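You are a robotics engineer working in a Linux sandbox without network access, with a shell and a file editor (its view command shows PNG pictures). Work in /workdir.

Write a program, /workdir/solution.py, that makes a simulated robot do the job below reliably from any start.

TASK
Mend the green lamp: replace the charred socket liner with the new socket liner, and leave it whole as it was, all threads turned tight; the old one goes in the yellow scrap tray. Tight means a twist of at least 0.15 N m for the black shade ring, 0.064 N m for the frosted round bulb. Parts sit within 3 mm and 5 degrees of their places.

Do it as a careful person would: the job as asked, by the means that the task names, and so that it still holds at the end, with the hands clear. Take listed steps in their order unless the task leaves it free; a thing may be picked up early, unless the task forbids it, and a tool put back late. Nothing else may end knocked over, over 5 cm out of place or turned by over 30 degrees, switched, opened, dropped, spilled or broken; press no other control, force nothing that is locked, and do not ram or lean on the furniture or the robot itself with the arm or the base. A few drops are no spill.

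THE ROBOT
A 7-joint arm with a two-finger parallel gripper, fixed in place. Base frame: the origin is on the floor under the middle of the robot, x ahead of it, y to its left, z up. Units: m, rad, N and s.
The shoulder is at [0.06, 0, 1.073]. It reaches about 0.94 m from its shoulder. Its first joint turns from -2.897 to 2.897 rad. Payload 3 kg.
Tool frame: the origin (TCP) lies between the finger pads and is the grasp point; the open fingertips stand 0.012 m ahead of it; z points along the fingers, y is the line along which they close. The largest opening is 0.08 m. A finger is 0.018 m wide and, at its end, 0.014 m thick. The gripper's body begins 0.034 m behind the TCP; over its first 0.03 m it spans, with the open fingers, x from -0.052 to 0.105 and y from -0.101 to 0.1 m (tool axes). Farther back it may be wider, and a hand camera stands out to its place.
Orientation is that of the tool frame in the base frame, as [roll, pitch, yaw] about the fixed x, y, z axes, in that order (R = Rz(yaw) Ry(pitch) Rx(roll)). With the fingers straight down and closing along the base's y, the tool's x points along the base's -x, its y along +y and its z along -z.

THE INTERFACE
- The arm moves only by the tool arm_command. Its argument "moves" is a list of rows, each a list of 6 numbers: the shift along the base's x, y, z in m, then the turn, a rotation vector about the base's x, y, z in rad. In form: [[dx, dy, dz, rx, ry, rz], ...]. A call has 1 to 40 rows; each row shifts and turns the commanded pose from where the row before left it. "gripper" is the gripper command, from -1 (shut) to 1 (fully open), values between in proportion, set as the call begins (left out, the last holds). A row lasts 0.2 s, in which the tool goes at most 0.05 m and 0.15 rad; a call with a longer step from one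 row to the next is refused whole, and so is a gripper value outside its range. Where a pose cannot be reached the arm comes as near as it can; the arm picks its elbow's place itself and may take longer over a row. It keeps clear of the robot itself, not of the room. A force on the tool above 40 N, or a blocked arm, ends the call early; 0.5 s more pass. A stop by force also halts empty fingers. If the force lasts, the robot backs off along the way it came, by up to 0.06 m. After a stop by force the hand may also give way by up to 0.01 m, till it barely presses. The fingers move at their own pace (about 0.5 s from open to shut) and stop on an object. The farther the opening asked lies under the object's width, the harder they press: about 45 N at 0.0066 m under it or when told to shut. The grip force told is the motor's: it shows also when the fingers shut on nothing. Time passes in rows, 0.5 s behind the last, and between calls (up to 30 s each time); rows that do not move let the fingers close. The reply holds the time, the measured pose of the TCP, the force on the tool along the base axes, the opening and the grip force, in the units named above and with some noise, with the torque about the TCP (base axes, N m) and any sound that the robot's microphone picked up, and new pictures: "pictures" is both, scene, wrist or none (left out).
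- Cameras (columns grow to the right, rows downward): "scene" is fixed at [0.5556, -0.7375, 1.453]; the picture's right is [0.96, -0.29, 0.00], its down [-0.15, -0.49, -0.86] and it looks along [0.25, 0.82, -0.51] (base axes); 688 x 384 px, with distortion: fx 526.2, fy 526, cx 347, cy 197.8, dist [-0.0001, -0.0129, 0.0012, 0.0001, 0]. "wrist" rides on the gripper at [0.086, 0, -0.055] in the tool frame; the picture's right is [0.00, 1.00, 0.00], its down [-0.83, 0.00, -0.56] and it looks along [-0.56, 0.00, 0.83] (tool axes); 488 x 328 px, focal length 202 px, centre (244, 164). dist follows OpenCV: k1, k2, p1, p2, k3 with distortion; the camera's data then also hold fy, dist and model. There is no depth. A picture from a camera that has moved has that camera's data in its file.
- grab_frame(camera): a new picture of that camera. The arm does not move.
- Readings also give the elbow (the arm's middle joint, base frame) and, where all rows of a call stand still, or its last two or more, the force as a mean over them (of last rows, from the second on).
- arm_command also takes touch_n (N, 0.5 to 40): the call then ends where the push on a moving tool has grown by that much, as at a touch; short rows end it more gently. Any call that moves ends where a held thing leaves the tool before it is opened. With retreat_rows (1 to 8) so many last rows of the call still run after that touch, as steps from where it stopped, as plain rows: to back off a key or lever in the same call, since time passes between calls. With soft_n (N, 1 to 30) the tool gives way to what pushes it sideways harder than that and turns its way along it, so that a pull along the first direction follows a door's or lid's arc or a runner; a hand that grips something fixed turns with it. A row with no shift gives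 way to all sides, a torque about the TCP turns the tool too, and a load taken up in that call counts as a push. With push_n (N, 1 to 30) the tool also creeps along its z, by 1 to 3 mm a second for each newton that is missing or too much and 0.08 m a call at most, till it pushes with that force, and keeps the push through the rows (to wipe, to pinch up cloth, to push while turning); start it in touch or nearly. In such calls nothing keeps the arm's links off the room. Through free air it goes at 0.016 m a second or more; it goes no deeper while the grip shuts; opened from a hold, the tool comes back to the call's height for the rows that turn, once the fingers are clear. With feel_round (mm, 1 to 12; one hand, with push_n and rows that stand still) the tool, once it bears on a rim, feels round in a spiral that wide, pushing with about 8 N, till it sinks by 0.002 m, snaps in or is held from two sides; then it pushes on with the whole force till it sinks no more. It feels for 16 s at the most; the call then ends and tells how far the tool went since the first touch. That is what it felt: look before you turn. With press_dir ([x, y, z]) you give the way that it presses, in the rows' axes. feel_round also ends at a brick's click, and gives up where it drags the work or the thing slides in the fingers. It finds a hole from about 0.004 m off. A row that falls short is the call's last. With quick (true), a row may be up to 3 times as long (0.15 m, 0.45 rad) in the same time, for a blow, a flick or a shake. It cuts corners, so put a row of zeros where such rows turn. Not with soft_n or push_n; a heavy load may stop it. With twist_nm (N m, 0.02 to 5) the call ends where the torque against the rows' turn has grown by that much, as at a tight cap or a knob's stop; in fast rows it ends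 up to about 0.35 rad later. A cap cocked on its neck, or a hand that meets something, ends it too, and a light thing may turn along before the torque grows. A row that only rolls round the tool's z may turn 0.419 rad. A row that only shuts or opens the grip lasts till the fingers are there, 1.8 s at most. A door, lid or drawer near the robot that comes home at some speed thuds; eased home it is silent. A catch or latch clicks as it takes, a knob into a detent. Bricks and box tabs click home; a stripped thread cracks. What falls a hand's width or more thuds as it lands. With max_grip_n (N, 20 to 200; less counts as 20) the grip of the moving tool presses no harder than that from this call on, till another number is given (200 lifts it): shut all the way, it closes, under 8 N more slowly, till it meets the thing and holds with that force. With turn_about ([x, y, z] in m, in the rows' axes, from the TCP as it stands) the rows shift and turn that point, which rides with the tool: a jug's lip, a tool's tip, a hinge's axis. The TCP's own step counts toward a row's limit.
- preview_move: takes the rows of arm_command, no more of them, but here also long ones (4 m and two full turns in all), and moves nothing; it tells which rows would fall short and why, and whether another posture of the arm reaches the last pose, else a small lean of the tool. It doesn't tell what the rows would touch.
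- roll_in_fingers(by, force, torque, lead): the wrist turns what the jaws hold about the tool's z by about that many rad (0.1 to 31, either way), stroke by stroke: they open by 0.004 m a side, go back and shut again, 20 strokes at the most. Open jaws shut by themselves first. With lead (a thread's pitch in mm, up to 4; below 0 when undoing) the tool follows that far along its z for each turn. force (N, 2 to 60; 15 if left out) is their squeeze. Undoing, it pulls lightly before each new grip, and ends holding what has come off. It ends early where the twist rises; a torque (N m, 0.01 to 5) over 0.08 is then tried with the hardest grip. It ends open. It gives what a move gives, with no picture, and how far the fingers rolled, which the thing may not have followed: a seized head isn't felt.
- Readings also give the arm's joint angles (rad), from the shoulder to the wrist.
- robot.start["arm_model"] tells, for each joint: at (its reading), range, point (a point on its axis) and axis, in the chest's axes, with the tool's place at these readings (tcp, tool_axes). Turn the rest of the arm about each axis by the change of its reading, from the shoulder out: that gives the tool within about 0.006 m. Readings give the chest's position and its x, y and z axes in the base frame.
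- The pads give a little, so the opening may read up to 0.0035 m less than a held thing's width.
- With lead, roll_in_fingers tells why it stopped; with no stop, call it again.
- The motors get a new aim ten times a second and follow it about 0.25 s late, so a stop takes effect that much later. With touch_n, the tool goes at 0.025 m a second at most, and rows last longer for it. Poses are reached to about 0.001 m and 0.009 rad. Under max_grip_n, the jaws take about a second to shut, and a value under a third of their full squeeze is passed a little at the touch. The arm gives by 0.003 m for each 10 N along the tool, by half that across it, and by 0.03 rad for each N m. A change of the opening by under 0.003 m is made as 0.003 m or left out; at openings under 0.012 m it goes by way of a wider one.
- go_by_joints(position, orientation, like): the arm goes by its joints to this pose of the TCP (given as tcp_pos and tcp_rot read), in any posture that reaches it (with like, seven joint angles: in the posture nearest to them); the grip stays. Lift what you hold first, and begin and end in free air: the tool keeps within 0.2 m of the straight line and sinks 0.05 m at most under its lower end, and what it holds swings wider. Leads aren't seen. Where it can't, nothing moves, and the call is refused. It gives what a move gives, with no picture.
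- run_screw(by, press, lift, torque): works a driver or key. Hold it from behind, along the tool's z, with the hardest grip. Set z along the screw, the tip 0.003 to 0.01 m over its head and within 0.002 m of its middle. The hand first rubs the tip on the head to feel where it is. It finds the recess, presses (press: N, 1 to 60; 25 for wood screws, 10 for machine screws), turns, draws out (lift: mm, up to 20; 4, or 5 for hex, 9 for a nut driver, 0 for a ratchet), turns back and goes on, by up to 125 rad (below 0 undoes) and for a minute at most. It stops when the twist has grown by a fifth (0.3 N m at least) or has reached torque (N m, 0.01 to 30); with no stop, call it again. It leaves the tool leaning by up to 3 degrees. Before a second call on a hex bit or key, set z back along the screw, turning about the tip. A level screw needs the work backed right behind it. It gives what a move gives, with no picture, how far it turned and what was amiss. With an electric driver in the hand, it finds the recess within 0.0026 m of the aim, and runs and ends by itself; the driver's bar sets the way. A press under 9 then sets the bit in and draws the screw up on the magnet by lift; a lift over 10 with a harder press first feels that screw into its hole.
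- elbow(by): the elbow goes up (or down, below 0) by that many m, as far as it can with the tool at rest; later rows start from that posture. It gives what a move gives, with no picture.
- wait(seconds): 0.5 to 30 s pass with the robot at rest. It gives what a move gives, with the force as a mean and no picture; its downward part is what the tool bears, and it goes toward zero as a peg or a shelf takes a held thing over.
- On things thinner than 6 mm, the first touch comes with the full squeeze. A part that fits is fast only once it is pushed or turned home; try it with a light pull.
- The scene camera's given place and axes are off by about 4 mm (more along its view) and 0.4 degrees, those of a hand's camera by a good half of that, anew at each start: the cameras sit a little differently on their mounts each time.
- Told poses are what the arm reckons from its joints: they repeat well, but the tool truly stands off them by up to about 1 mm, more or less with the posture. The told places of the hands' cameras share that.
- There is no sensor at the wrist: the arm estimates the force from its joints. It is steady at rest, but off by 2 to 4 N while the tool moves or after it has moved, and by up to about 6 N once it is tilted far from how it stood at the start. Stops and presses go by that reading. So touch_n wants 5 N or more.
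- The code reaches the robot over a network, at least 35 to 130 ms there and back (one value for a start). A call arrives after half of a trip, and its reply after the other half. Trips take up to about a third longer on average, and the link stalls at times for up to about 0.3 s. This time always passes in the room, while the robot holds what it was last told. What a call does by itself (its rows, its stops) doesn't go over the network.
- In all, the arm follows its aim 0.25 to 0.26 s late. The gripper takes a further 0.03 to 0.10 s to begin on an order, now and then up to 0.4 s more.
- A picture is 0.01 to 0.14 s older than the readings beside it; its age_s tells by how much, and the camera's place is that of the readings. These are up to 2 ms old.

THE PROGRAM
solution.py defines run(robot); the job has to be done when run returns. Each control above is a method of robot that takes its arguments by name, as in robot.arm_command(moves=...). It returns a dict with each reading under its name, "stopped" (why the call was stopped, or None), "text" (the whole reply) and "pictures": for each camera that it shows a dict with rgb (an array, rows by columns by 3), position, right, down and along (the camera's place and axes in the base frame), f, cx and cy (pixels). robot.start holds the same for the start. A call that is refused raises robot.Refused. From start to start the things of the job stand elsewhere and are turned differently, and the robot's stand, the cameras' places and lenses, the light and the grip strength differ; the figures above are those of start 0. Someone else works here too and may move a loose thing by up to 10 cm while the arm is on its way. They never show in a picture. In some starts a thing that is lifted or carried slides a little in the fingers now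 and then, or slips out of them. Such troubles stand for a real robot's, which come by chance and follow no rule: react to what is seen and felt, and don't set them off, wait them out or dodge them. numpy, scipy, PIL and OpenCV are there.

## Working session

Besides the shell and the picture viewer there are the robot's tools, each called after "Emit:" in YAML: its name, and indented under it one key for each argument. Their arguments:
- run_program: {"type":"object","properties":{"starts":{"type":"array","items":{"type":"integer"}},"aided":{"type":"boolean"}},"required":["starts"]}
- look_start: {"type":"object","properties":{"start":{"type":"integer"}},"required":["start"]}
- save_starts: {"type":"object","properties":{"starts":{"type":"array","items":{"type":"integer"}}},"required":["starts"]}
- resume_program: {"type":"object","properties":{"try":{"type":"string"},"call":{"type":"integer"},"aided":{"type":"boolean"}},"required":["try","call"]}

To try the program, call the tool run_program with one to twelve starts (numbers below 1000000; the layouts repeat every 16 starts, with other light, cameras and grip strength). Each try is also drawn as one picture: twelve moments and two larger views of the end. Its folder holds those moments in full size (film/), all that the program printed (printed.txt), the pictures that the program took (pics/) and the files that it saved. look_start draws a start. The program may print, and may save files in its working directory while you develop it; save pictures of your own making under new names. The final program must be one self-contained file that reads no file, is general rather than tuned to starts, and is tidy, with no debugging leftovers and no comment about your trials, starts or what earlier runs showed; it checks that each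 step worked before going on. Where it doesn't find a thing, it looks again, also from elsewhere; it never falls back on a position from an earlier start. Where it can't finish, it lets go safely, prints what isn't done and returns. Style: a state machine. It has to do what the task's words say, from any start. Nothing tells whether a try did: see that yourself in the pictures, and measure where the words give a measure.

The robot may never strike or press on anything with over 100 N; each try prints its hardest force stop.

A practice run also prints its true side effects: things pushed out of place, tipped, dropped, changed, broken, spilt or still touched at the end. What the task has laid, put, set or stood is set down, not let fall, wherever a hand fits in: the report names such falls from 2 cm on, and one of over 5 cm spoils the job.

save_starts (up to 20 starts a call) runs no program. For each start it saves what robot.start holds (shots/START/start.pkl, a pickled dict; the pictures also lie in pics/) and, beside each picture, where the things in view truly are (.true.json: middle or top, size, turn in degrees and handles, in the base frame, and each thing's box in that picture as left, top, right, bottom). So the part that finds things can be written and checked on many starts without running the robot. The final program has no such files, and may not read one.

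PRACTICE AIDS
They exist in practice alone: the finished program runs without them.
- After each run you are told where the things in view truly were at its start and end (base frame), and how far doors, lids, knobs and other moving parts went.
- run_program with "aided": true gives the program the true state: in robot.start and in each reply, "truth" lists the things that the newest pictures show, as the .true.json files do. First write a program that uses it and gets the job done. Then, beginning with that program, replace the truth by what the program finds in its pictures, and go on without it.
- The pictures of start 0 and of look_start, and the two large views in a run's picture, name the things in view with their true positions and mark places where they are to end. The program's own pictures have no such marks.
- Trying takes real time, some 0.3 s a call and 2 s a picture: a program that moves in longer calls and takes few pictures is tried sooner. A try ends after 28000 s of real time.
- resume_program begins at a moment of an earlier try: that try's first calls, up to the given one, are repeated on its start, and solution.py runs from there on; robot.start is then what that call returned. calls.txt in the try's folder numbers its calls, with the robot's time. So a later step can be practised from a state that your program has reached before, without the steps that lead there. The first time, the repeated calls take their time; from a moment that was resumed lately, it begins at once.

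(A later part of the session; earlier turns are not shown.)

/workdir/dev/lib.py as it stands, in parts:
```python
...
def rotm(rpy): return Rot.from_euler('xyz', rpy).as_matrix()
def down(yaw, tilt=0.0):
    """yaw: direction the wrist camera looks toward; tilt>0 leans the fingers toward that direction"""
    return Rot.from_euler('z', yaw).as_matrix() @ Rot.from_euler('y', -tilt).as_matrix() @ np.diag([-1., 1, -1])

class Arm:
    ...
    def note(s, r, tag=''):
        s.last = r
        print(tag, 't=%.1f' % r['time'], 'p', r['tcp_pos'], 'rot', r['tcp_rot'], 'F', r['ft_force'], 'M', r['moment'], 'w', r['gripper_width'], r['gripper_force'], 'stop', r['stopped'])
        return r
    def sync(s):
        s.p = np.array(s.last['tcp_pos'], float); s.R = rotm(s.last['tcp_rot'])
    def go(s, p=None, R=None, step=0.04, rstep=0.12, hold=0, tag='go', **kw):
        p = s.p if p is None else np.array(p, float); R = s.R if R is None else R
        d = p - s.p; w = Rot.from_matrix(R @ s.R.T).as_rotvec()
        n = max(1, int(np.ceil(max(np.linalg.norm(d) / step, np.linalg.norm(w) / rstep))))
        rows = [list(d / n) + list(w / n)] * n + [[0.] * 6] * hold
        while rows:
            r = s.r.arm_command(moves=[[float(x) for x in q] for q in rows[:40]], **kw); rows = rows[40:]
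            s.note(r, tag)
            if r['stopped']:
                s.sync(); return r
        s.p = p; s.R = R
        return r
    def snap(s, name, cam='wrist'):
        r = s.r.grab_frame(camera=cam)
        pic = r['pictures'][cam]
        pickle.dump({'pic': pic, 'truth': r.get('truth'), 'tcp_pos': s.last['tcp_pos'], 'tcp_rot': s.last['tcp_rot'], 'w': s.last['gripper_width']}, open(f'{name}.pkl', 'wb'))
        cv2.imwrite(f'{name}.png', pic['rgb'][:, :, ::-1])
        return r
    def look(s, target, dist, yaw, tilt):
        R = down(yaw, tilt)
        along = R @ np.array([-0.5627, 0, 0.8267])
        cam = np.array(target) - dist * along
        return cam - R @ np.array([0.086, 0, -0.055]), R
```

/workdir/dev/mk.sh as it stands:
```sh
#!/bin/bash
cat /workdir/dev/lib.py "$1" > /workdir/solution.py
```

Emit:
run_program:
  starts: [0]
  aided: true

```text
start 0: the program ran to its end; ended at 38 s after 34 calls; force stops 0; side effects: none; picture: runs/003_start0/film.png
truly, at the start (base frame, m): new socket liner middle [0.552, 0.433, 0.768], turned 11.0 degrees; green enamel shade middle [0.636, 0.297, 0.831], turned -45.0 degrees; opal lamp dome middle [0.636, 0.297, 0.886], turned -45.0 degrees; yellow scrap tray top [0.784, 0.136, 0.755], turned 45.0 degrees; yellow scrap tray middle [0.784, 0.136, 0.762], turned -45.0 degrees
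truly, at the end (base frame, m): new socket liner middle [0.552, 0.433, 0.768], turned 11.0 degrees; green enamel shade middle [0.636, 0.297, 0.831], turned -45.0 degrees; opal lamp dome middle [0.636, 0.296, 0.886], turned -47.0 degrees; yellow scrap tray top [0.783, 0.136, 0.755], turned 45.0 degrees
tre': [0.784, 0.136, 0.762], 'size': [0.1, 0.084, 0.022], 'yaw': -45.0, 'tilt': 0, 'foot_top_z': [0.751, 0.773]}]
go t=3.0 p [0.9155, 0.0598, 1.0416] rot [3.124, 0.374, -2.67] F [2.8, 0.1, 1.9] M [-0.3, 0.3, -0.15] w 0.08 0.1 stop None
go t=3.9 p [0.9163, 0.0573, 1.0414] rot [3.124, 0.375, -2.67] F [1.7, 0.4, 2.0] M [-0.29, 0.3, -0.23] w 0.08 0.1 stop None
go t=4.8 p [0.9156, 0.0562, 1.0409] rot [3.124, 0.375, -2.67] F [1.2, 0.9, 0.6] M [-0.26, 0.2, -0.2] w 0.08 0.1 stop None
go t=7.6 p [0.7306, 0.263, 0.9619] rot [3.124, 0.375, -2.67] F [0.4, 0.6, 3.0] M [-0.38, 0.15, -0.06] w 0.08 0.1 stop None
go t=9.4 p [0.8055, 0.1475, 0.9618] rot [3.124, 0.375, -2.67] F [2.4, -0.4, 1.8] M [-0.14, 0.21, 0.02] w 0.08 0.1 stop None
go t=11.3 p [0.8799, 0.0318, 0.962] rot [3.124, 0.375, -2.67] F [1.6, 2.7, 2.2] M [-0.55, 0.3, -0.2] w 0.08 0.1 stop None
go t=13.9 p [0.6987, 0.2369, 0.8944] rot [3.072, 0.375, -2.7] F [9.5, -6.2, 20.8] M [0.86, 1.33, -0.11] w 0.0798 0.1 stop None
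go t=15.7 p [0.7695, 0.1235, 0.8829] rot [3.124, 0.375, -2.672] F [1.3, -0.3, 3.6] M [-0.29, 0.11, -0.17] w 0.08 0.2 stop None
go t=17.6 p [0.8434, 0.008, 0.8826] rot [3.124, 0.375, -2.67] F [4.1, 0.6, 2.5] M [-0.44, 0.44, -0.15] w 0.08 0.0 stop None
go t=21.2 p [0.3678, 0.3128, 1.0569] rot [-3.11, -0.073, -2.456] F [1.8, 2.3, 2.8] M [-0.28, 0.15, -0.1] w 0.08 0.0 stop None
go t=22.4 p [0.3117, 0.4174, 1.0565] rot [-3.11, -0.075, -2.456] F [0.3, 3.4, 1.6] M [-0.43, 0.03, -0.04] w 0.08 0.1 stop None
go t=24.4 p [0.3119, 0.417, 0.9509] rot [3.105, 0.527, -2.468] F [3.6, -0.7, 2.1] M [-0.31, 0.38, 0.16] w 0.08 0.1 stop None
go t=25.8 p [0.312, 0.4168, 1.057] rot [3.103, 0.527, -2.469] F [3.8, 0.1, 4.2] M [-0.38, 0.48, -0.06] w 0.08 0.0 stop None
go t=27.8 p [0.4041, 0.5098, 1.0064] rot [-3.117, -0.074, -2.453] F [0.9, 2.0, 1.6] M [-0.4, 0.12, -0.1] w 0.08 0.1 stop None
go t=29.8 p [0.4621, 0.4044, 1.007] rot [-3.117, -0.074, -2.453] F [1.0, 1.3, 1.4] M [-0.24, 0.08, -0.12] w 0.08 0.0 stop None
go t=31.9 p [0.4624, 0.4045, 0.9364] rot [-3.119, -0.074, -2.453] F [0.3, 1.2, 0.4] M [-0.27, -0.03, -0.11] w 0.08 0.0 stop None
go t=33.7 p [0.4636, 0.4041, 1.0068] rot [-3.119, -0.074, -2.453] F [-0.6, 1.7, 0.3] M [-0.29, -0.12, -0.05] w 0.08 0.0 stop None
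go t=36.0 p [0.3205, 0.6451, 1.0062] rot [-3.117, -0.074, -2.453] F [1.4, 0.7, 0.4] M [-0.03, 0.16, -0.04] w 0.08 0.1 stop None
go t=38.2 p [0.3199, 0.6455, 0.9267] rot [-3.117, -0.074, -2.453] F [-0.8, 2.7, 2.3] M [-0.35, -0.03, -0.04] w 0.08 0.0 stop None
```

```bash
cd /workdir; ls runs/003_start0 runs/003_start0/*/ | head -80; head -c 1500 runs/003_start0/printed.txt; head -20 runs/003_start0/calls.txt | cut -c1-300
```

```text
runs/003_start0:
block.pkl
block.png
calls.txt
film
film.png
liner0.pkl
liner0.png
liner1.pkl
liner1.png
pics
printed.txt
sheet0.pkl
sheet0.png
sheet1.pkl
sheet1.png
sheet2.pkl
sheet2.png
sheet3.pkl
sheet3.png
sheet4.pkl
sheet4.png
sheet5.pkl
sheet5.png
sheet6.pkl
sheet6.png
sheet7.pkl
sheet7.png
sheet8.pkl
sheet8.png
side.pkl
side.png
sides.pkl
sides.png
solution.py
top.pkl
top.png

runs/003_start0/film/:
00_0s.png
01_8s.png
02_8s.png
03_14s.png
04_21s.png
05_21s.png
06_25s.png
07_25s.png
08_30s.png
09_36s.png
10_36s.png
11_38s.png

runs/003_start0/pics/:
000_scene.json
000_scene.png
000_wrist.json
000_wrist.png
002_wrist.json
002_wrist.png
004_wrist.json
004_wrist.png
006_wrist.json
006_wrist.png
009_wrist.json
009_wrist.png
011_wrist.json
011_wrist.png
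013_wrist.json
013_wrist.png
016_wrist.json
016_wrist.png
018_wrist.json
018_wrist.png
020_wrist.json
020_wrist.png
025_wrist.json
025_wrist.png
026_scene.json
026_scene.png
029_wrist.json
[{'name': 'new socket liner', 'centre': [0.552, 0.433, 0.768], 'size': [0.029, 0.029, 0.035], 'yaw': 11.0, 'tilt': 0, 'foot_top_z': [0.751, 0.786]}, {'name': 'green enamel shade', 'centre': [0.636, 0.297, 0.831], 'size': [0.126, 0.126, 0.028], 'yaw': -45.0, 'tilt': 0, 'foot_top_z': [0.817, 0.845]}, {'name': 'opal lamp dome', 'centre': [0.636, 0.297, 0.886], 'size': [0.124, 0.124, 0.095], 'yaw': -45.0, 'tilt': 0, 'foot_top_z': [0.838, 0.933]}, {'name': 'yellow scrap tray', 'top': [0.784, 0.136, 0.755], 'size': [0.088, 0.072], 'yaw': 45.0}, {'name': 'yellow scrap tray', 'centre': [0.784, 0.136, 0.762], 'size': [0.1, 0.084, 0.022], 'yaw': -45.0, 'tilt': 0, 'foot_top_z': [0.751, 0.773]}]
go t=3.0 p [0.9155, 0.0598, 1.0416] rot [3.124, 0.374, -2.67] F [2.8, 0.1, 1.9] M [-0.3, 0.3, -0.15] w 0.08 0.1 stop None
go t=3.9 p [0.9163, 0.0573, 1.0414] rot [3.124, 0.375, -2.67] F [1.7, 0.4, 2.0] M [-0.29, 0.3, -0.23] w 0.08 0.1 stop None
go t=4.8 p [0.9156, 0.0562, 1.0409] rot [3.124, 0.375, -2.67] F [1.2, 0.9, 0.6] M [-0.26, 0.2, -0.2] w 0.08 0.1 stop None
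go t=7.6 p [0.7306, 0.263, 0.9619] rot [3.124, 0.375, -2.67] F [0.4, 0.6, 3.0] M [-0.38, 0.15, -0.06] w 0.08 0.1 stop None
go t=9.4 p [0.8055, 0.1475, 0.9618] rot [3.124, 0.375, -2.67] F [2.4, -0.4, 1.8] M [-0.14, 0.21, 0.02] w 0.08 0.1 stop None
go t=11.3 p [0.8799, 0.0318, 0.962] rot [3.124, 0.375, -2.67] F [1.6, 2.7, 2.2] M [-0.55, 0.3, -0.2] w 0.08 0.1 stop None
go t=13.9 p [0.6987, 0.2369, 0.8944] rot [3.072, 0.375, -2.7] F [9.5, -1 3.0 s arm_command
2 3.1 s grab_frame
3 3.9 s arm_command
4 4.0 s grab_frame
5 4.8 s arm_command
6 4.8 s grab_frame
7 7.6 s arm_command
8 7.7 s grab_frame
9 9.4 s arm_command
10 9.5 s grab_frame
11 11.3 s arm_command
12 11.3 s grab_frame
13 13.9 s arm_command
14 13.9 s grab_frame
15 15.7 s arm_command
16 15.8 s grab_frame
17 17.6 s arm_command
18 17.6 s grab_frame
19 21.2 s arm_command
20 22.4 s arm_command
```

```bash
cd /workdir; cat > dev/tile.py <<'E'
import sys, cv2, numpy as np
out=sys.argv[1]; cols=int(sys.argv[2]); sc=float(sys.argv[3]); fs=sys.argv[4:]
ims=[]
for f in fs:
    im=cv2.imread(f); im=cv2.resize(im,None,fx=sc,fy=sc,interpolation=cv2.INTER_CUBIC if sc>1 else cv2.INTER_AREA)
    cv2.putText(im,f.split('/')[-1][:-4],(3,14),0,0.5,(0,0,255),1); ims.append(im)
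H=max(i.shape[0] for i in ims);W=max(i.shape[1] for i in ims)
ims=[cv2.copyMakeBorder(i,0,H-i.shape[0],0,W-i.shape[1],0) for i in ims]
while len(ims)%cols: ims.append(ims[0]*0)
cv2.imwrite(out,np.vstack([np.hstack(ims[i:i+cols]) for i in range(0,len(ims),cols)]))
E
R=runs/003_start0; python3 dev/tile.py dev/v.png 2 1.6 $R/sheet{0,3,4,5,7,8}.png
```

```text
(no output)
```

View /workdir/dev/v.png

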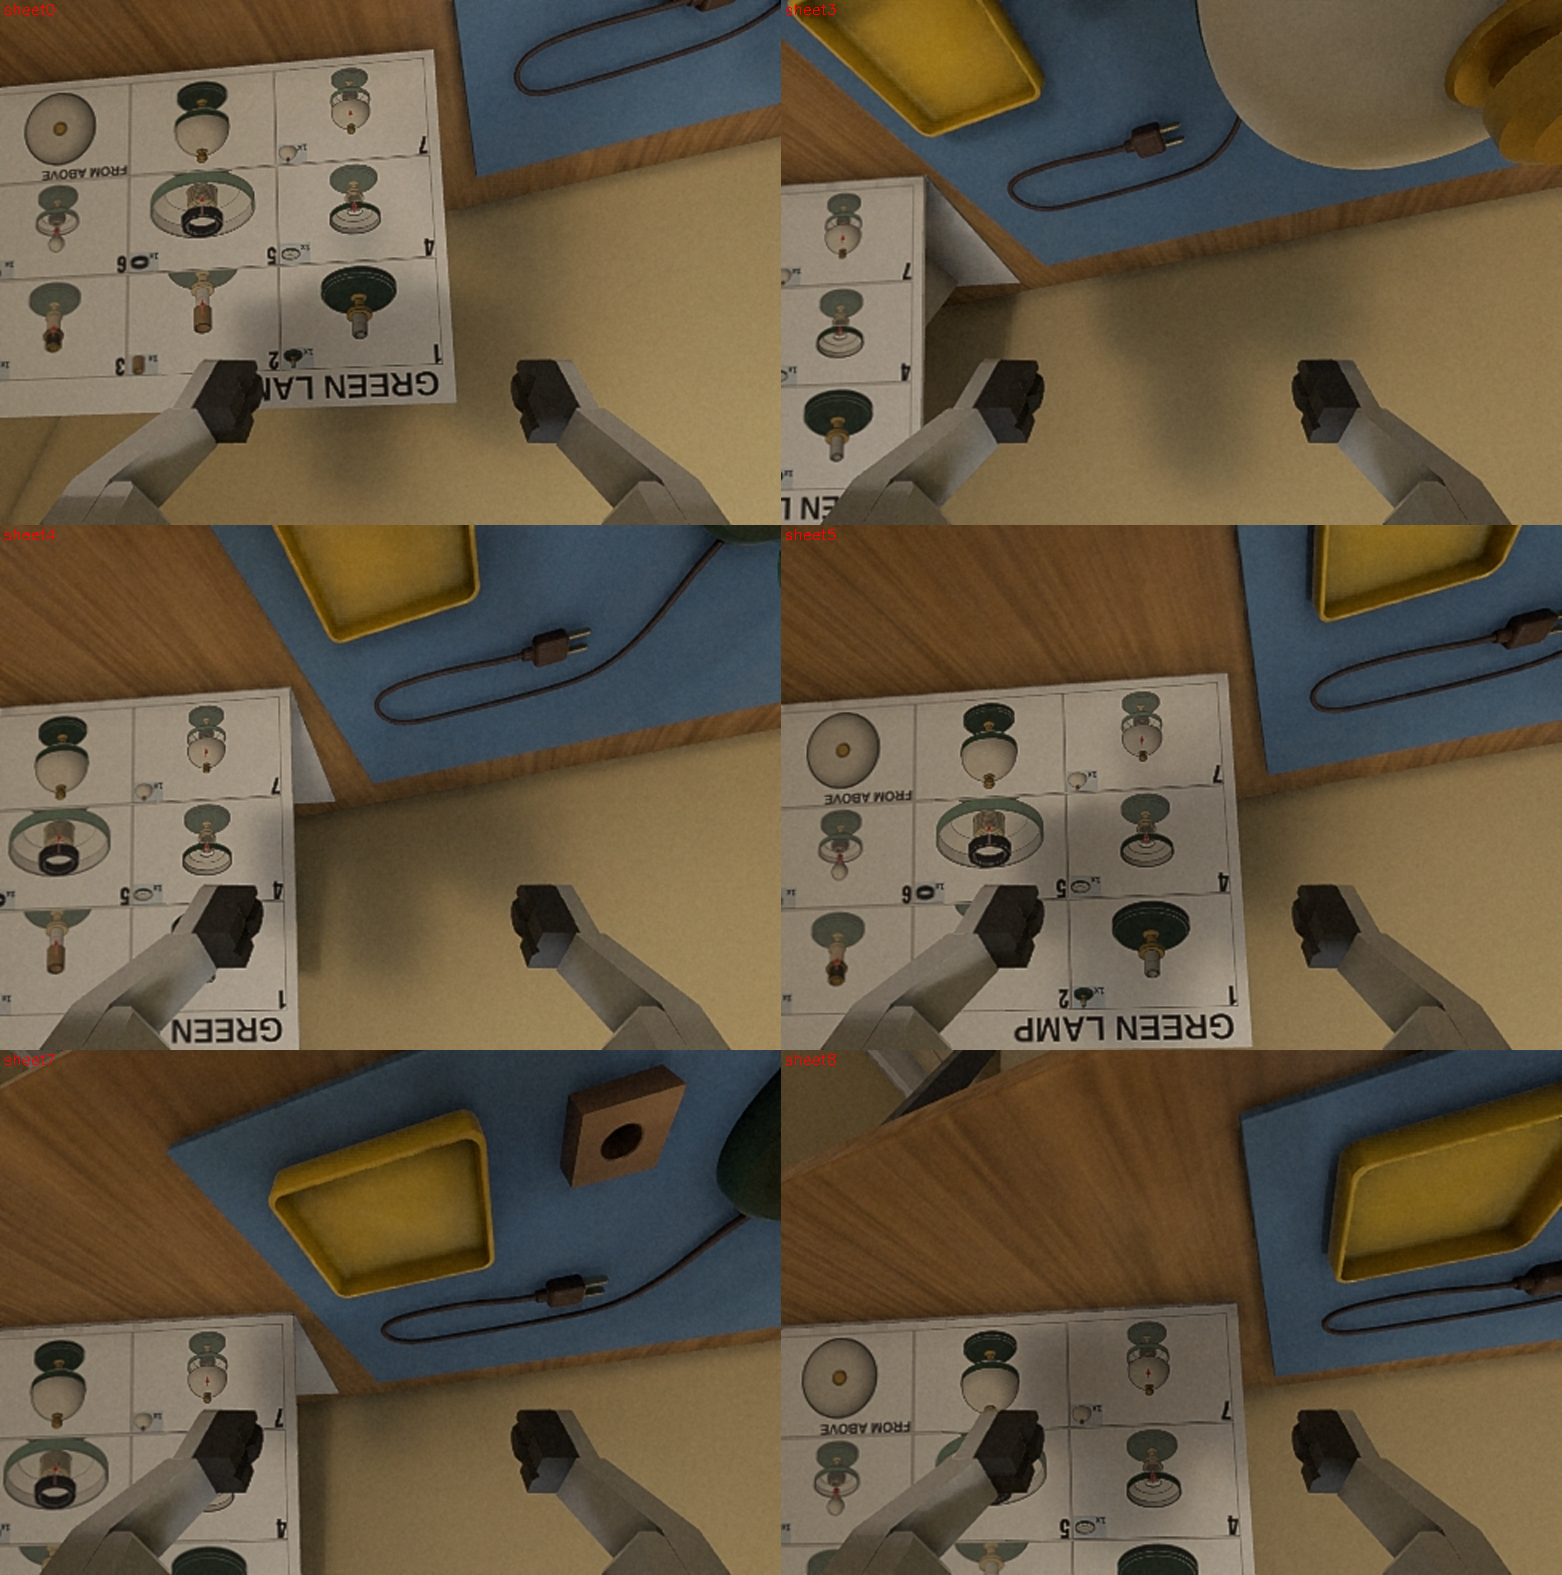

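```bash
cd /workdir; R=runs/003_start0; python3 - <<'E'
import cv2
im=cv2.imread('/workdir/runs/003_start0/sheet0.png')[30:255,0:290]
im=cv2.resize(im[::-1,::-1],None,fx=4.5,fy=4.5,interpolation=cv2.INTER_LANCZOS4)
cv2.imwrite('/workdir/dev/v.png',cv2.convertScaleAbs(im,alpha=1.6))
E
python3 dev/tile.py dev/v2.png 2 1.3 $R/{side,top,block,liner0}.png
```

```text
(no output)
```

View /workdir/dev/v.png

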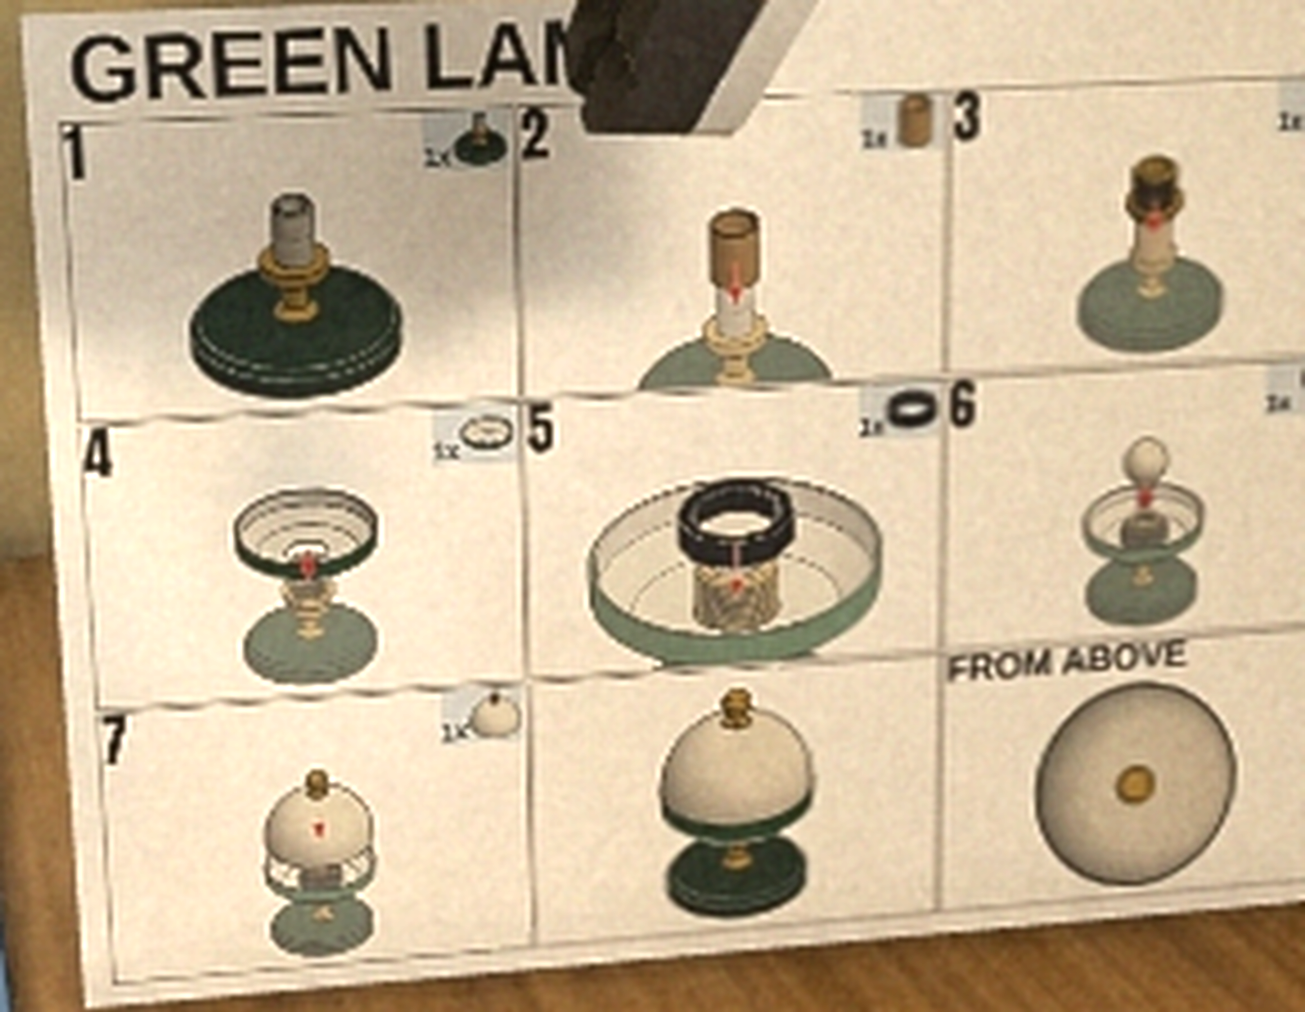

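View /workdir/dev/v2.png

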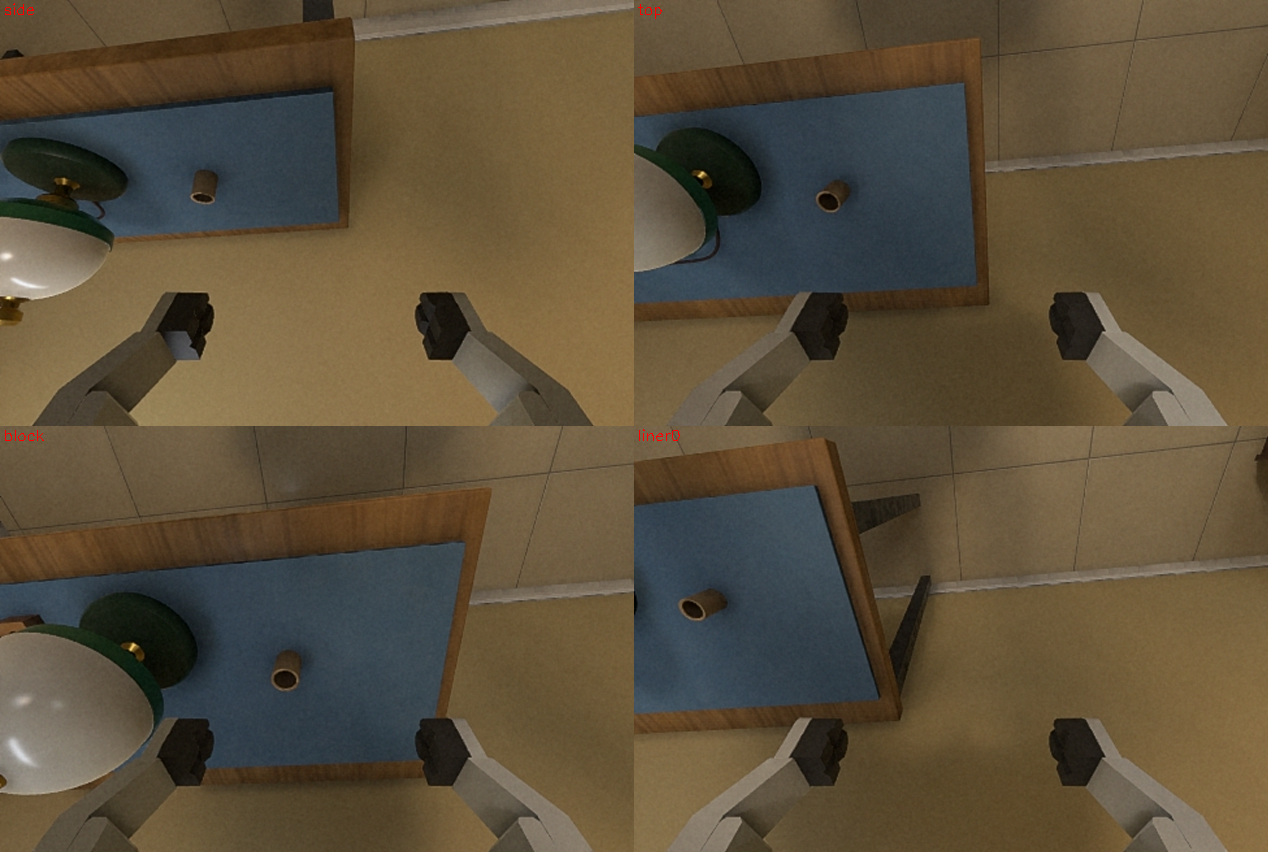

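```bash
cd /workdir; python3 - <<'E'
s=open('dev/lib.py').read()
s=s.replace("""        s.p = p; s.R = R
        return r
""","""        s.p = p; s.R = R
        if np.linalg.norm(np.array(r['tcp_pos']) - p) > 0.01: print('  OFF', p); s.sync()
        return r
    def fine(s, p, R=None, tag='fine', **kw):
        R = s.R if R is None else R
        s.go(p, R, hold=1, tag=tag, **kw)
        for k in range(2):
            e = np.array(p) - s.last['tcp_pos']; w = Rot.from_matrix(R @ rotm(s.last['tcp_rot']).T).as_rotvec()
            if np.linalg.norm(e) < 0.0004 and np.linalg.norm(w) < 0.004: break
            s.note(s.r.arm_command(moves=[[float(x) for x in list(e) + list(w)], [0.] * 6]), tag + '+')
        s.p = np.array(p, float); s.R = R
    def grip(s, g, **kw):
        return s.note(s.r.arm_command(moves=[[0.] * 6] * 2, gripper=g, **kw), 'grip')
    def truth(s, r=None):
        for t in (r or s.last).get('truth') or []: print('    T', t)
""")
s=s.replace("'p', r['tcp_pos'], 'rot', r['tcp_rot'], 'F', r['ft_force'], 'M', r['moment'], 'w', r['gripper_width'], r['gripper_force'], 'stop', r['stopped'])","r['tcp_pos'], r['tcp_rot'], 'F', r['ft_force'], 'M', r['moment'], 'w', r['gripper_width'], r['gripper_force'], r['stopped'] or '')")
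s+='''
U = np.array([1, -1, 0]) / 2 ** .5; V = np.array([1, 1, 0]) / 2 ** .5; Z = np.array([0, 0, 1.])
L = np.array([0.6362, 0.2968, 0])
def at(u, v, z): return L + u * U + v * V + z * Z
Y = np.pi / 4
def W(w): return w / 0.04 - 1
'''
open('dev/lib.py','w').write(s)
E
cat > dev/e2.py <<'E'
def run(robot):
    a = Arm(robot)
    a.go(at(0, -0.12, 1.05), down(Y), hold=2); a.snap('over')
    a.go(at(0, -0.12, 0.93), down(Y, 0.5), hold=2); a.snap('side')
    a.go(at(0, -0.12, 1.0), down(Y))
    a.fine(at(0, 0, 1.0)); a.snap('top100')
    a.fine(at(0, 0, 0.96)); a.snap('top96')
    a.fine(at(0, 0, 0.922)); a.snap('top92')
    r = a.grip(-1, max_grip_n=30); print(r['text']); a.grip(-1); a.snap('grip')
    a.go(at(0, 0, 0.932), step=0.005, hold=2); a.truth(a.snap('s1', 'scene'))
    a.go(at(0, 0, 1.01), step=0.02, hold=2); a.truth(a.snap('s2', 'scene')); a.snap('held')
    a.go(at(-0.17, 0.14, 1.01), step=0.03)
    a.go(at(-0.17, 0.14, 0.845), step=0.03, hold=2)
    r = a.go(at(-0.17, 0.14, 0.828), step=0.003, touch_n=6); print(r['text'])
    a.grip(1); a.truth(a.snap('s3', 'scene'))
    a.go(at(-0.17, 0.14, 0.97))
    a.go(at(0, -0.12, 0.97))
    a.go(at(0, -0.08, 0.89), down(Y, 0.4), hold=2); a.truth(a.snap('bside'))
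    a.go(at(0, -0.08, 0.97), down(Y))
    a.fine(at(0, 0, 0.97)); a.truth(a.snap('b97'))
    a.fine(at(0, 0, 0.93)); a.truth(a.snap('b93'))
E
dev/mk.sh dev/e2.py
```

```text
(no output)
```

Emit:
run_program:
  starts: [0]
  aided: true

```text
start 0: the program ran to its end; ended at 42 s after 41 calls; force stops 0; side effects: none; picture: runs/004_start0/film.png
truly, at the start (base frame, m): new socket liner middle [0.552, 0.433, 0.768], turned 11.0 degrees; green enamel shade middle [0.636, 0.297, 0.831], turned -45.0 degrees; opal lamp dome middle [0.636, 0.297, 0.886], turned -45.0 degrees; yellow scrap tray top [0.784, 0.136, 0.755], turned 45.0 degrees; yellow scrap tray middle [0.784, 0.136, 0.762], turned -45.0 degrees
truly, at the end (base frame, m): new socket liner middle [0.552, 0.433, 0.768], turned 11.0 degrees; green enamel shade middle [0.636, 0.297, 0.831], turned -45.0 degrees; opal lamp dome middle [0.615, 0.516, 0.798], turned -45.0 degrees; brass socket shell middle [0.636, 0.297, 0.825], turned -45.0 degrees; black shade ring middle [0.636, 0.297, 0.827], turned -45.0 degrees; frosted round bulb middle [0.636, 0.297, 0.861], turned -45.0 degrees; yellow scrap tray top [0.784, 0.136, 0.755], turned 45.0 degrees; green lamp base middle [0.636, 0.297, 0.795], turned -45.0 degrees; lamp repair board middle [0.682, 0.357, 0.754], turned -45.0 degrees; brown lamp plug middle [0.781, 0.282, 0.758], turned 45.0 degrees; brown lamp cord middle [0.826, 0.265, 0.754]; yellow scrap tray middle [0.784, 0.136, 0.762], turned -45.0 degrees
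 0.766]}
    T {'name': 'brown lamp cord', 'centre': [0.826, 0.265, 0.754], 'corners': [[0.749, 0.334, 0.754], [0.693, 0.313, 0.757], [0.9, 0.186, 0.753], [0.91, 0.207, 0.753]], 'top_z': 0.758}
    T {'name': 'yellow scrap tray', 'centre': [0.784, 0.136, 0.762], 'size': [0.1, 0.084, 0.022], 'yaw': -45.0, 'tilt': 0, 'foot_top_z': [0.751, 0.773]}
fine t=39.9 [0.6359, 0.2965, 0.93] [3.14, 0.0, -2.354] F [1.3, 1.2, 0.7] M [-0.26, 0.12, -0.09] w 0.08 0.1 
fine+ t=40.9 [0.6362, 0.2973, 0.9299] [3.138, 0.0, -2.354] F [1.3, 1.0, 0.7] M [-0.27, 0.13, -0.07] w 0.08 0.0 
fine+ t=41.8 [0.636, 0.2964, 0.9301] [3.138, 0.0, -2.354] F [1.8, 0.0, 1.6] M [-0.11, 0.19, -0.07] w 0.08 0.1 
    T {'name': 'new socket liner', 'centre': [0.552, 0.433, 0.768], 'size': [0.029, 0.029, 0.035], 'yaw': 11.0, 'tilt': 0, 'foot_top_z': [0.751, 0.786]}
    T {'name': 'green enamel shade', 'centre': [0.636, 0.297, 0.831], 'size': [0.126, 0.126, 0.028], 'yaw': -45.0, 'tilt': 0, 'foot_top_z': [0.817, 0.845]}
    T {'name': 'opal lamp dome', 'centre': [0.615, 0.516, 0.798], 'size': [0.124, 0.124, 0.095], 'yaw': -45.0, 'tilt': 0, 'foot_top_z': [0.751, 0.846]}
    T {'name': 'brass socket shell', 'centre': [0.636, 0.297, 0.825], 'size': [0.046, 0.046, 0.039], 'yaw': -45.0, 'tilt': 0, 'foot_top_z': [0.805, 0.844]}
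    T {'name': 'black shade ring', 'centre': [0.636, 0.297, 0.827], 'size': [0.05, 0.05, 0.013], 'yaw': -45.0, 'tilt': 0, 'foot_top_z': [0.82, 0.833]}
    T {'name': 'frosted round bulb', 'centre': [0.636, 0.297, 0.861], 'size': [0.045, 0.045, 0.076], 'yaw': -45.0, 'tilt': 0, 'foot_top_z': [0.823, 0.899]}
    T {'name': 'yellow scrap tray', 'top': [0.784, 0.136, 0.755], 'size': [0.088, 0.072], 'yaw': 45.0}
    T {'name': 'green lamp base', 'centre': [0.636, 0.297, 0.795], 'size': [0.116, 0.116, 0.088], 'yaw': -45.0, 'tilt': 0, 'foot_top_z': [0.751, 0.839]}
    T {'name': 'lamp repair board', 'centre': [0.682, 0.357, 0.754], 'size': [0.64, 0.3, 0.029], 'yaw': -45.0, 'tilt': 0, 'foot_top_z': [0.74, 0.769]}
    T {'name': 'brown lamp plug', 'centre': [0.781, 0.282, 0.758], 'size': [0.022, 0.015, 0.039], 'yaw': 45.0, 'tilt': 90, 'foot_top_z': [0.751, 0.766]}
    T {'name': 'brown lamp cord', 'centre': [0.826, 0.265, 0.754], 'corners': [[0.749, 0.334, 0.754], [0.693, 0.313, 0.757], [0.9, 0.186, 0.753], [0.91, 0.207, 0.753]], 'top_z': 0.758}
    T {'name': 'yellow scrap tray', 'centre': [0.784, 0.136, 0.762], 'size': [0.1, 0.084, 0.022], 'yaw': -45.0, 'tilt': 0, 'foot_top_z': [0.751, 0.773]}
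```

```bash
cd /workdir; R=runs/004_start0; grep -v "^    T" $R/printed.txt | cut -c1-170; python3 dev/tile.py dev/v.png 3 1 $R/{over,side,top100,top96,top92,held,bside,b97,b93}.png
```

```text
go t=2.4 [0.5516, 0.2116, 1.0505] [-3.138, 0.0, -2.36] F [0.3, 0.9, 0.3] M [-0.18, -0.05, 0.0] w 0.08 0.0 
go t=4.4 [0.552, 0.2118, 0.93] [-3.142, 0.498, -2.358] F [2.9, 0.6, 2.9] M [-0.45, 0.31, 0.01] w 0.08 0.0 
go t=6.1 [0.552, 0.2114, 1.0004] [3.141, 0.0, -2.361] F [0.7, 3.0, 1.3] M [-0.36, 0.01, -0.17] w 0.08 0.1 
fine t=7.4 [0.6364, 0.2966, 1.0005] [3.14, 0.0, -2.36] F [0.4, 1.3, 0.6] M [-0.34, -0.02, -0.01] w 0.08 0.1 
fine+ t=8.4 [0.6363, 0.2968, 1.0003] [3.14, 0.001, -2.351] F [-1.0, 0.9, -0.5] M [-0.27, -0.17, -0.04] w 0.08 0.2 
fine+ t=9.3 [0.6363, 0.2967, 0.9996] [-3.14, -0.003, -2.358] F [1.0, 0.1, 1.4] M [-0.1, 0.05, 0.01] w 0.08 0.2 
fine t=10.6 [0.6363, 0.2969, 0.9598] [-3.14, -0.003, -2.358] F [2.8, 0.1, 2.4] M [-0.12, 0.24, -0.04] w 0.08 0.1 
fine t=11.6 [0.6362, 0.2971, 0.9215] [-3.14, -0.005, -2.358] F [0.6, 1.7, 1.7] M [-0.35, 0.13, -0.01] w 0.08 0.0 
fine+ t=12.6 [0.6364, 0.2967, 0.9217] [3.138, 0.003, -2.358] F [1.7, 1.2, 1.3] M [-0.31, 0.18, -0.07] w 0.08 0.0 
fine+ t=13.5 [0.6365, 0.2963, 0.922] [-3.138, 0.0, -2.351] F [0.1, 1.4, 1.9] M [-0.36, -0.06, 0.01] w 0.08 0.2 
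grip t=16.5 [0.6366, 0.2963, 0.9219] [-3.137, 0.0, -2.351] F [0.2, 1.4, 1.9] M [-0.37, -0.05, 0.02] w 0.0235 27.4 
time: 16.5
tcp_pos: [0.6366, 0.2963, 0.9219]
tcp_rot: [-3.137, 0.0, -2.351]
ft_force: [0.2, 1.4, 1.9]
mean force: [0.17, 1.36, 1.88]
moment: [-0.37, -0.05, 0.02]
gripper_width: 0.0235
gripper_force: 27.4
joint angles: [0.363, 0.469, 0.124, 1.82, -0.08, 0.855, -0.265]
elbow: [0.2581, 0.086, 1.3182]
joints allow a turn about the tool's z of: [2.967, -3.84]
chest position: [-0.0002, -0.0, 1.073]
chest axes: [[1.0, 0.0, 0.0], [0.0, 1.0, 0.0], [0.0, 0.0, 1.0]]
grip t=17.5 [0.6366, 0.2963, 0.9219] [-3.137, 0.0, -2.351] F [0.2, 1.4, 1.9] M [-0.36, -0.05, 0.02] w 0.0235 26.9 
go t=19.1 [0.6361, 0.2962, 0.932] [-3.137, 0.0, -2.351] F [1.4, 0.8, 1.0] M [-0.25, 0.1, -0.05] w 0.0235 26.6 
go t=21.0 [0.6361, 0.2964, 1.0099] [-3.137, 0.0, -2.351] F [0.9, 3.0, 0.6] M [-0.46, 0.04, -0.1] w 0.0235 27.1 
go t=23.3 [0.6147, 0.5153, 1.0098] [-3.137, 0.0, -2.351] F [0.2, 1.4, 0.3] M [-0.3, -0.05, -0.09] w 0.0235 27.2 
go t=25.5 [0.6147, 0.5156, 0.8449] [-3.137, 0.0, -2.351] F [1.4, 2.2, 1.3] M [-0.32, 0.04, -0.1] w 0.0235 26.9 
go t=27.3 [0.6149, 0.5155, 0.8345] [-3.137, 0.0, -2.351] F [-0.2, 1.3, 2.0] M [-0.34, -0.02, 0.04] w 0.0235 26.6 stopped in row 6: the force on the tool changed by as muc
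time: 27.3
tcp_pos: [0.6149, 0.5155, 0.8345]
tcp_rot: [-3.137, 0.0, -2.351]
ft_force: [-0.2, 1.3, 2.0]
moment: [-0.34, -0.02, 0.04]
gripper_width: 0.0235
gripper_force: 26.6
joint angles: [0.639, 0.96, 0.166, 1.213, -0.169, 0.981, 0.037]
elbow: [0.2971, 0.193, 1.1882]
joints allow a turn about the tool's z of: [2.269, -4.014]
chest position: [-0.0002, -0.0, 1.073]
chest axes: [[1.0, 0.0, 0.0], [0.0, 1.0, 0.0], [0.0, 0.0, 1.0]]
stopped in row 6: the force on the tool changed by as much as was asked; the commanded pose now lies on the row's line, as far along as the tool got
grip t=28.7 [0.6149, 0.5156, 0.8345] [-3.137, 0.001, -2.351] F [0.6, 1.8, 1.9] M [-0.33, 0.0, 0.06] w 0.08 0.1 
go t=30.1 [0.6141, 0.5159, 0.97] [-3.137, 0.0, -2.351] F [1.6, 1.7, 1.1] M [-0.23, 0.05, -0.11] w 0.08 0.0 
go t=32.4 [0.5501, 0.2122, 0.9697] [-3.137, 0.003, -2.351] F [1.7, 2.5, 2.0] M [-0.41, 0.11, -0.07] w 0.08 0.1 
go t=34.2 [0.5789, 0.2409, 0.8902] [-3.14, 0.4, -2.362] F [1.8, 0.4, 4.3] M [-0.44, 0.23, -0.05] w 0.08 0.2 
go t=35.6 [0.5787, 0.24, 0.9701] [3.14, 0.002, -2.364] F [1.7, 2.1, 1.1] M [-0.26, 0.31, -0.03] w 0.08 0.1 
fine t=37.0 [0.6355, 0.2974, 0.9696] [3.138, -0.002, -2.363] F [-0.1, 1.8, 1.3] M [-0.44, -0.01, -0.06] w 0.08 0.1 
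fine+ t=37.9 [0.6365, 0.2968, 0.9705] [-3.136, 0.004, -2.355] F [0.9, 0.8, 2.2] M [-0.22, 0.08, -0.06] w 0.08 0.1 
fine+ t=38.9 [0.6358, 0.2972, 0.9697] [3.138, 0.0, -2.354] F [0.4, 1.7, 1.9] M [-0.3, 0.09, -0.02] w 0.08 0.0 
fine t=39.9 [0.6359, 0.2965, 0.93] [3.14, 0.0, -2.354] F [1.3, 1.2, 0.7] M [-0.26, 0.12, -0.09] w 0.08 0.1 
fine+ t=40.9 [0.6362, 0.2973, 0.9299] [3.138, 0.0, -2.354] F [1.3, 1.0, 0.7] M [-0.27, 0.13, -0.07] w 0.08 0.0 
fine+ t=41.8 [0.636, 0.2964, 0.9301] [3.138, 0.0, -2.354] F [1.8, 0.0, 1.6] M [-0.11, 0.19, -0.07] w 0.08 0.1 
```

View /workdir/dev/v.png

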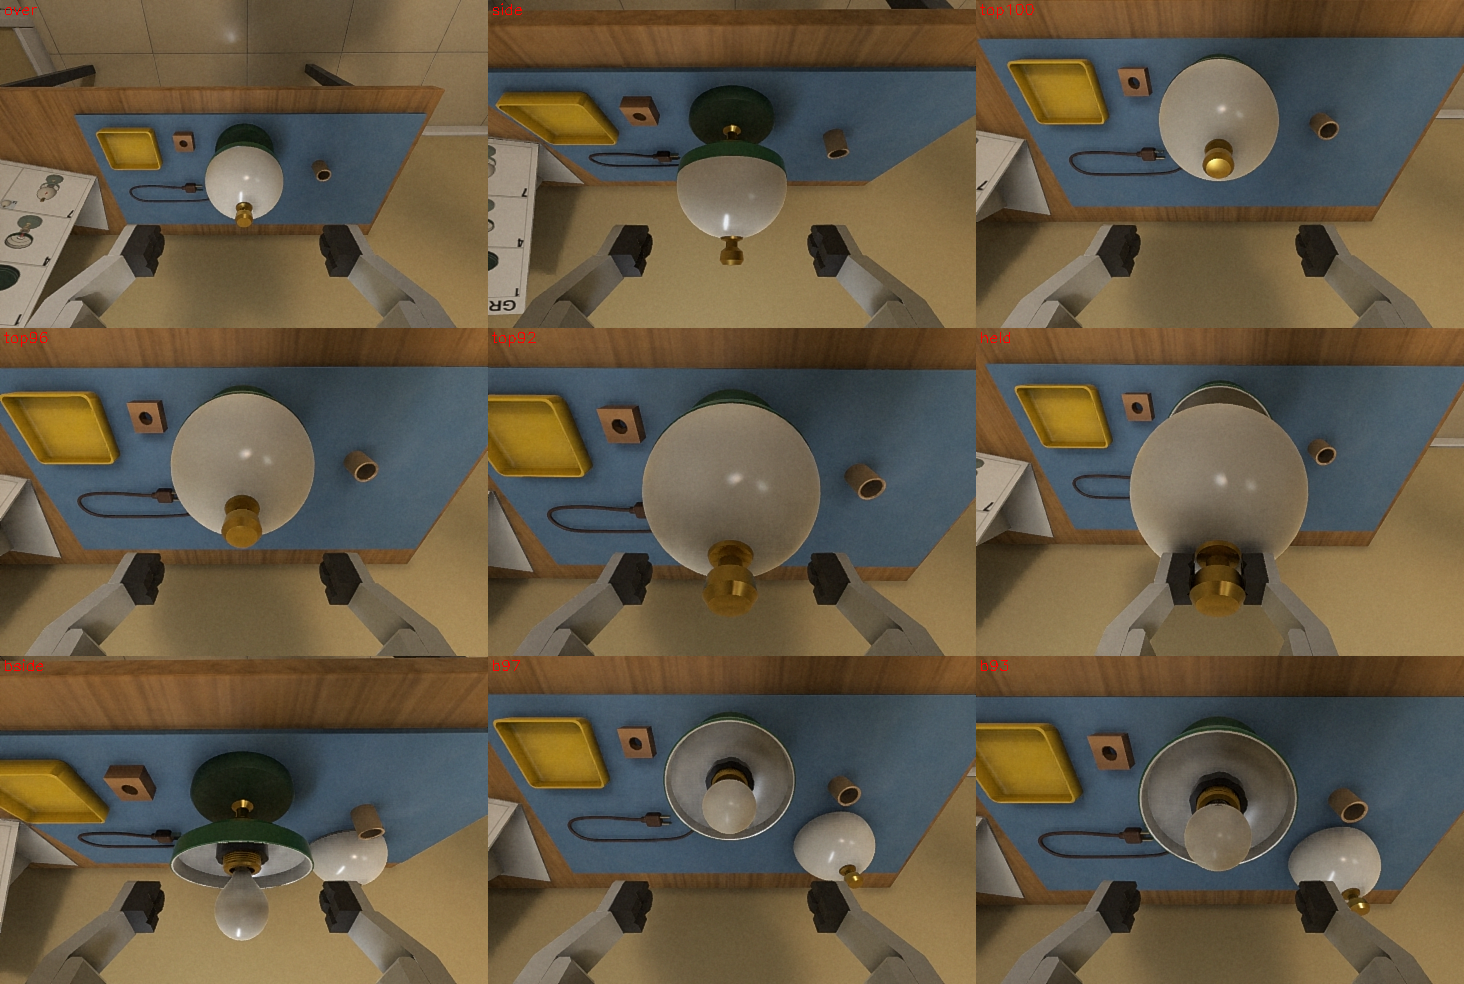

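```bash
cd /workdir; python3 - <<'E'
s=open('dev/lib.py').read()
s=s.replace("""    def truth(s, r=None):
        for t in (r or s.last).get('truth') or []: print('    T', t)
""","""    def truth(s, r=None, names=''):
        for t in (r or s.last).get('truth') or []:
            if 'centre' in t and any(n in t['name'] for n in names.split(',')): print('    T', t['name'], t['centre'], t.get('size'), t.get('yaw'), t.get('tilt'), t.get('foot_top_z'))
    def roll(s, **kw):
        r = s.r.roll_in_fingers(**kw); s.note(r, 'roll'); s.sync(); s.extra(r); return r
    def extra(s, r):
        print('   >>', [l for l in r['text'].split('\\n') if not l.startswith(('time', 'tcp', 'ft_', 'moment', 'gripper', 'joint', 'elbow', 'chest', 'mean'))], {k: v for k, v in r.items() if k not in ('text', 'time', 'tcp_pos', 'tcp_rot', 'ft_force', 'moment', 'gripper_width', 'gripper_force', 'joint angles', 'elbow', 'chest position', 'chest axes', 'pictures', 'truth', 'stopped')})
""")
open('dev/lib.py','w').write(s)
E
cat > dev/e3.py <<'E'
def run(robot):
    a = Arm(robot)
    a.go(at(0, 0, 0.8765), down(Y), hold=2); a.truth(a.snap('b0'), 'bulb')
    for k in range(6):
        r = a.roll(by=-3.14, force=15, lead=-2.5)
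        a.truth(a.snap(f'b{k+1}'), 'bulb')
        if r['gripper_force'] > 5: break
E
dev/mk.sh dev/e3.py
```

```text
(no output)
```

Emit:
resume_program:
  try: "runs/004_start0"
  call: 41
  aided: true

```text
start 0: the program ran to its end; ended at 175 s after 12 calls; force stops 0; side effects: lp bulb is still touched; picture: runs/005_start0/film.png
truly, at the start (base frame, m): new socket liner middle [0.552, 0.433, 0.768], turned 11.0 degrees; green enamel shade middle [0.636, 0.297, 0.831], turned -45.0 degrees; opal lamp dome middle [0.636, 0.297, 0.886], turned -45.0 degrees; yellow scrap tray top [0.784, 0.136, 0.755], turned 45.0 degrees; yellow scrap tray middle [0.784, 0.136, 0.762], turned -45.0 degrees
truly, at the end (base frame, m): new socket liner middle [0.552, 0.433, 0.768], turned 11.0 degrees; green enamel shade middle [0.636, 0.297, 0.831], turned -45.0 degrees; opal lamp dome middle [0.615, 0.516, 0.798], turned -45.0 degrees; brass socket shell middle [0.636, 0.297, 0.825], turned -45.0 degrees; black shade ring middle [0.636, 0.297, 0.827], turned -45.0 degrees; frosted round bulb middle [0.637, 0.296, 0.873], turned 136.0 degrees; charred socket liner middle [0.636, 0.297, 0.822], turned -45.0 degrees; yellow scrap tray top [0.784, 0.136, 0.755], turned 45.0 degrees; green lamp base middle [0.636, 0.297, 0.795], turned -45.0 degrees; lamp repair board middle [0.682, 0.357, 0.754], turned -45.0 degrees; brown lamp plug middle [0.781, 0.282, 0.758], turned 45.0 degrees; brown lamp cord middle [0.826, 0.265, 0.754]; yellow scrap tray middle [0.784, 0.136, 0.762], turned -45.0 degrees
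go t=43.2 [0.6369, 0.2968, 0.877] [-3.133, -0.003, -2.363] F [-0.4, 0.8, 0.8] M [-0.21, -0.06, -0.02] w 0.08 0.0 
    T frosted round bulb [0.636, 0.297, 0.861] [0.045, 0.045, 0.076] -45.0 0 [0.823, 0.899]
roll t=55.6 [0.6362, 0.2965, 0.8783] [-3.14, 0.005, 0.78] F [0.6, 2.4, 0.0] M [-0.43, 0.02, -0.23] w 0.067 0.1 
   >> ['fingers rolled: -3.142', 'strokes: 2'] {'mean force': [0.64, 2.4, -0.05], 'fingers rolled': -3.142, 'strokes': 2}
    T frosted round bulb [0.636, 0.297, 0.862] [0.045, 0.045, 0.076] 135.0 0 [0.825, 0.9]
roll t=86.0 [0.6362, 0.2968, 0.8799] [3.136, 0.007, 0.782] F [1.0, 1.6, 2.2] M [-0.22, 0.05, -0.08] w 0.067 0.1 
   >> ['fingers rolled: -3.142', 'strokes: 3'] {'mean force': [0.98, 1.58, 2.14], 'fingers rolled': -3.142, 'strokes': 3}
    T frosted round bulb [0.636, 0.297, 0.864] [0.045, 0.045, 0.076] -45.0 0 [0.826, 0.902]
roll t=116.4 [0.6369, 0.2969, 0.8814] [3.129, 0.007, 0.791] F [1.6, 2.9, 2.2] M [-0.54, 0.07, -0.04] w 0.067 0.0 
   >> ['fingers rolled: -3.142', 'strokes: 3'] {'mean force': [1.57, 2.9, 2.18], 'fingers rolled': -3.142, 'strokes': 3}
    T frosted round bulb [0.636, 0.297, 0.865] [0.045, 0.045, 0.076] 135.0 0 [0.827, 0.903]
roll t=146.4 [0.6364, 0.2967, 0.8828] [3.133, 0.006, 0.801] F [1.2, 1.7, 2.3] M [-0.33, 0.09, -0.01] w 0.067 0.1 
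   >> ['fingers rolled: -3.142', 'strokes: 3'] {'mean force': [1.24, 1.66, 2.32], 'fingers rolled': -3.142, 'strokes': 3}
    T frosted round bulb [0.636, 0.297, 0.867] [0.045, 0.045, 0.076] -44.0 0 [0.829, 0.904]
roll t=174.7 [0.6369, 0.2965, 0.8893] [3.138, 0.0, 0.803] F [-0.9, 2.9, 1.0] M [-0.49, -0.09, -0.03] w 0.044 18.0 it has come off its thread and is still held
   >> ['fingers rolled: -3.142', 'strokes: 3', 'stopped: it has come off its thread and is still held'] {'fingers rolled': -3.142, 'strokes': 3}
    T frosted round bulb [0.637, 0.296, 0.873] [0.045, 0.045, 0.076] 136.0 0 [0.835, 0.911]
```

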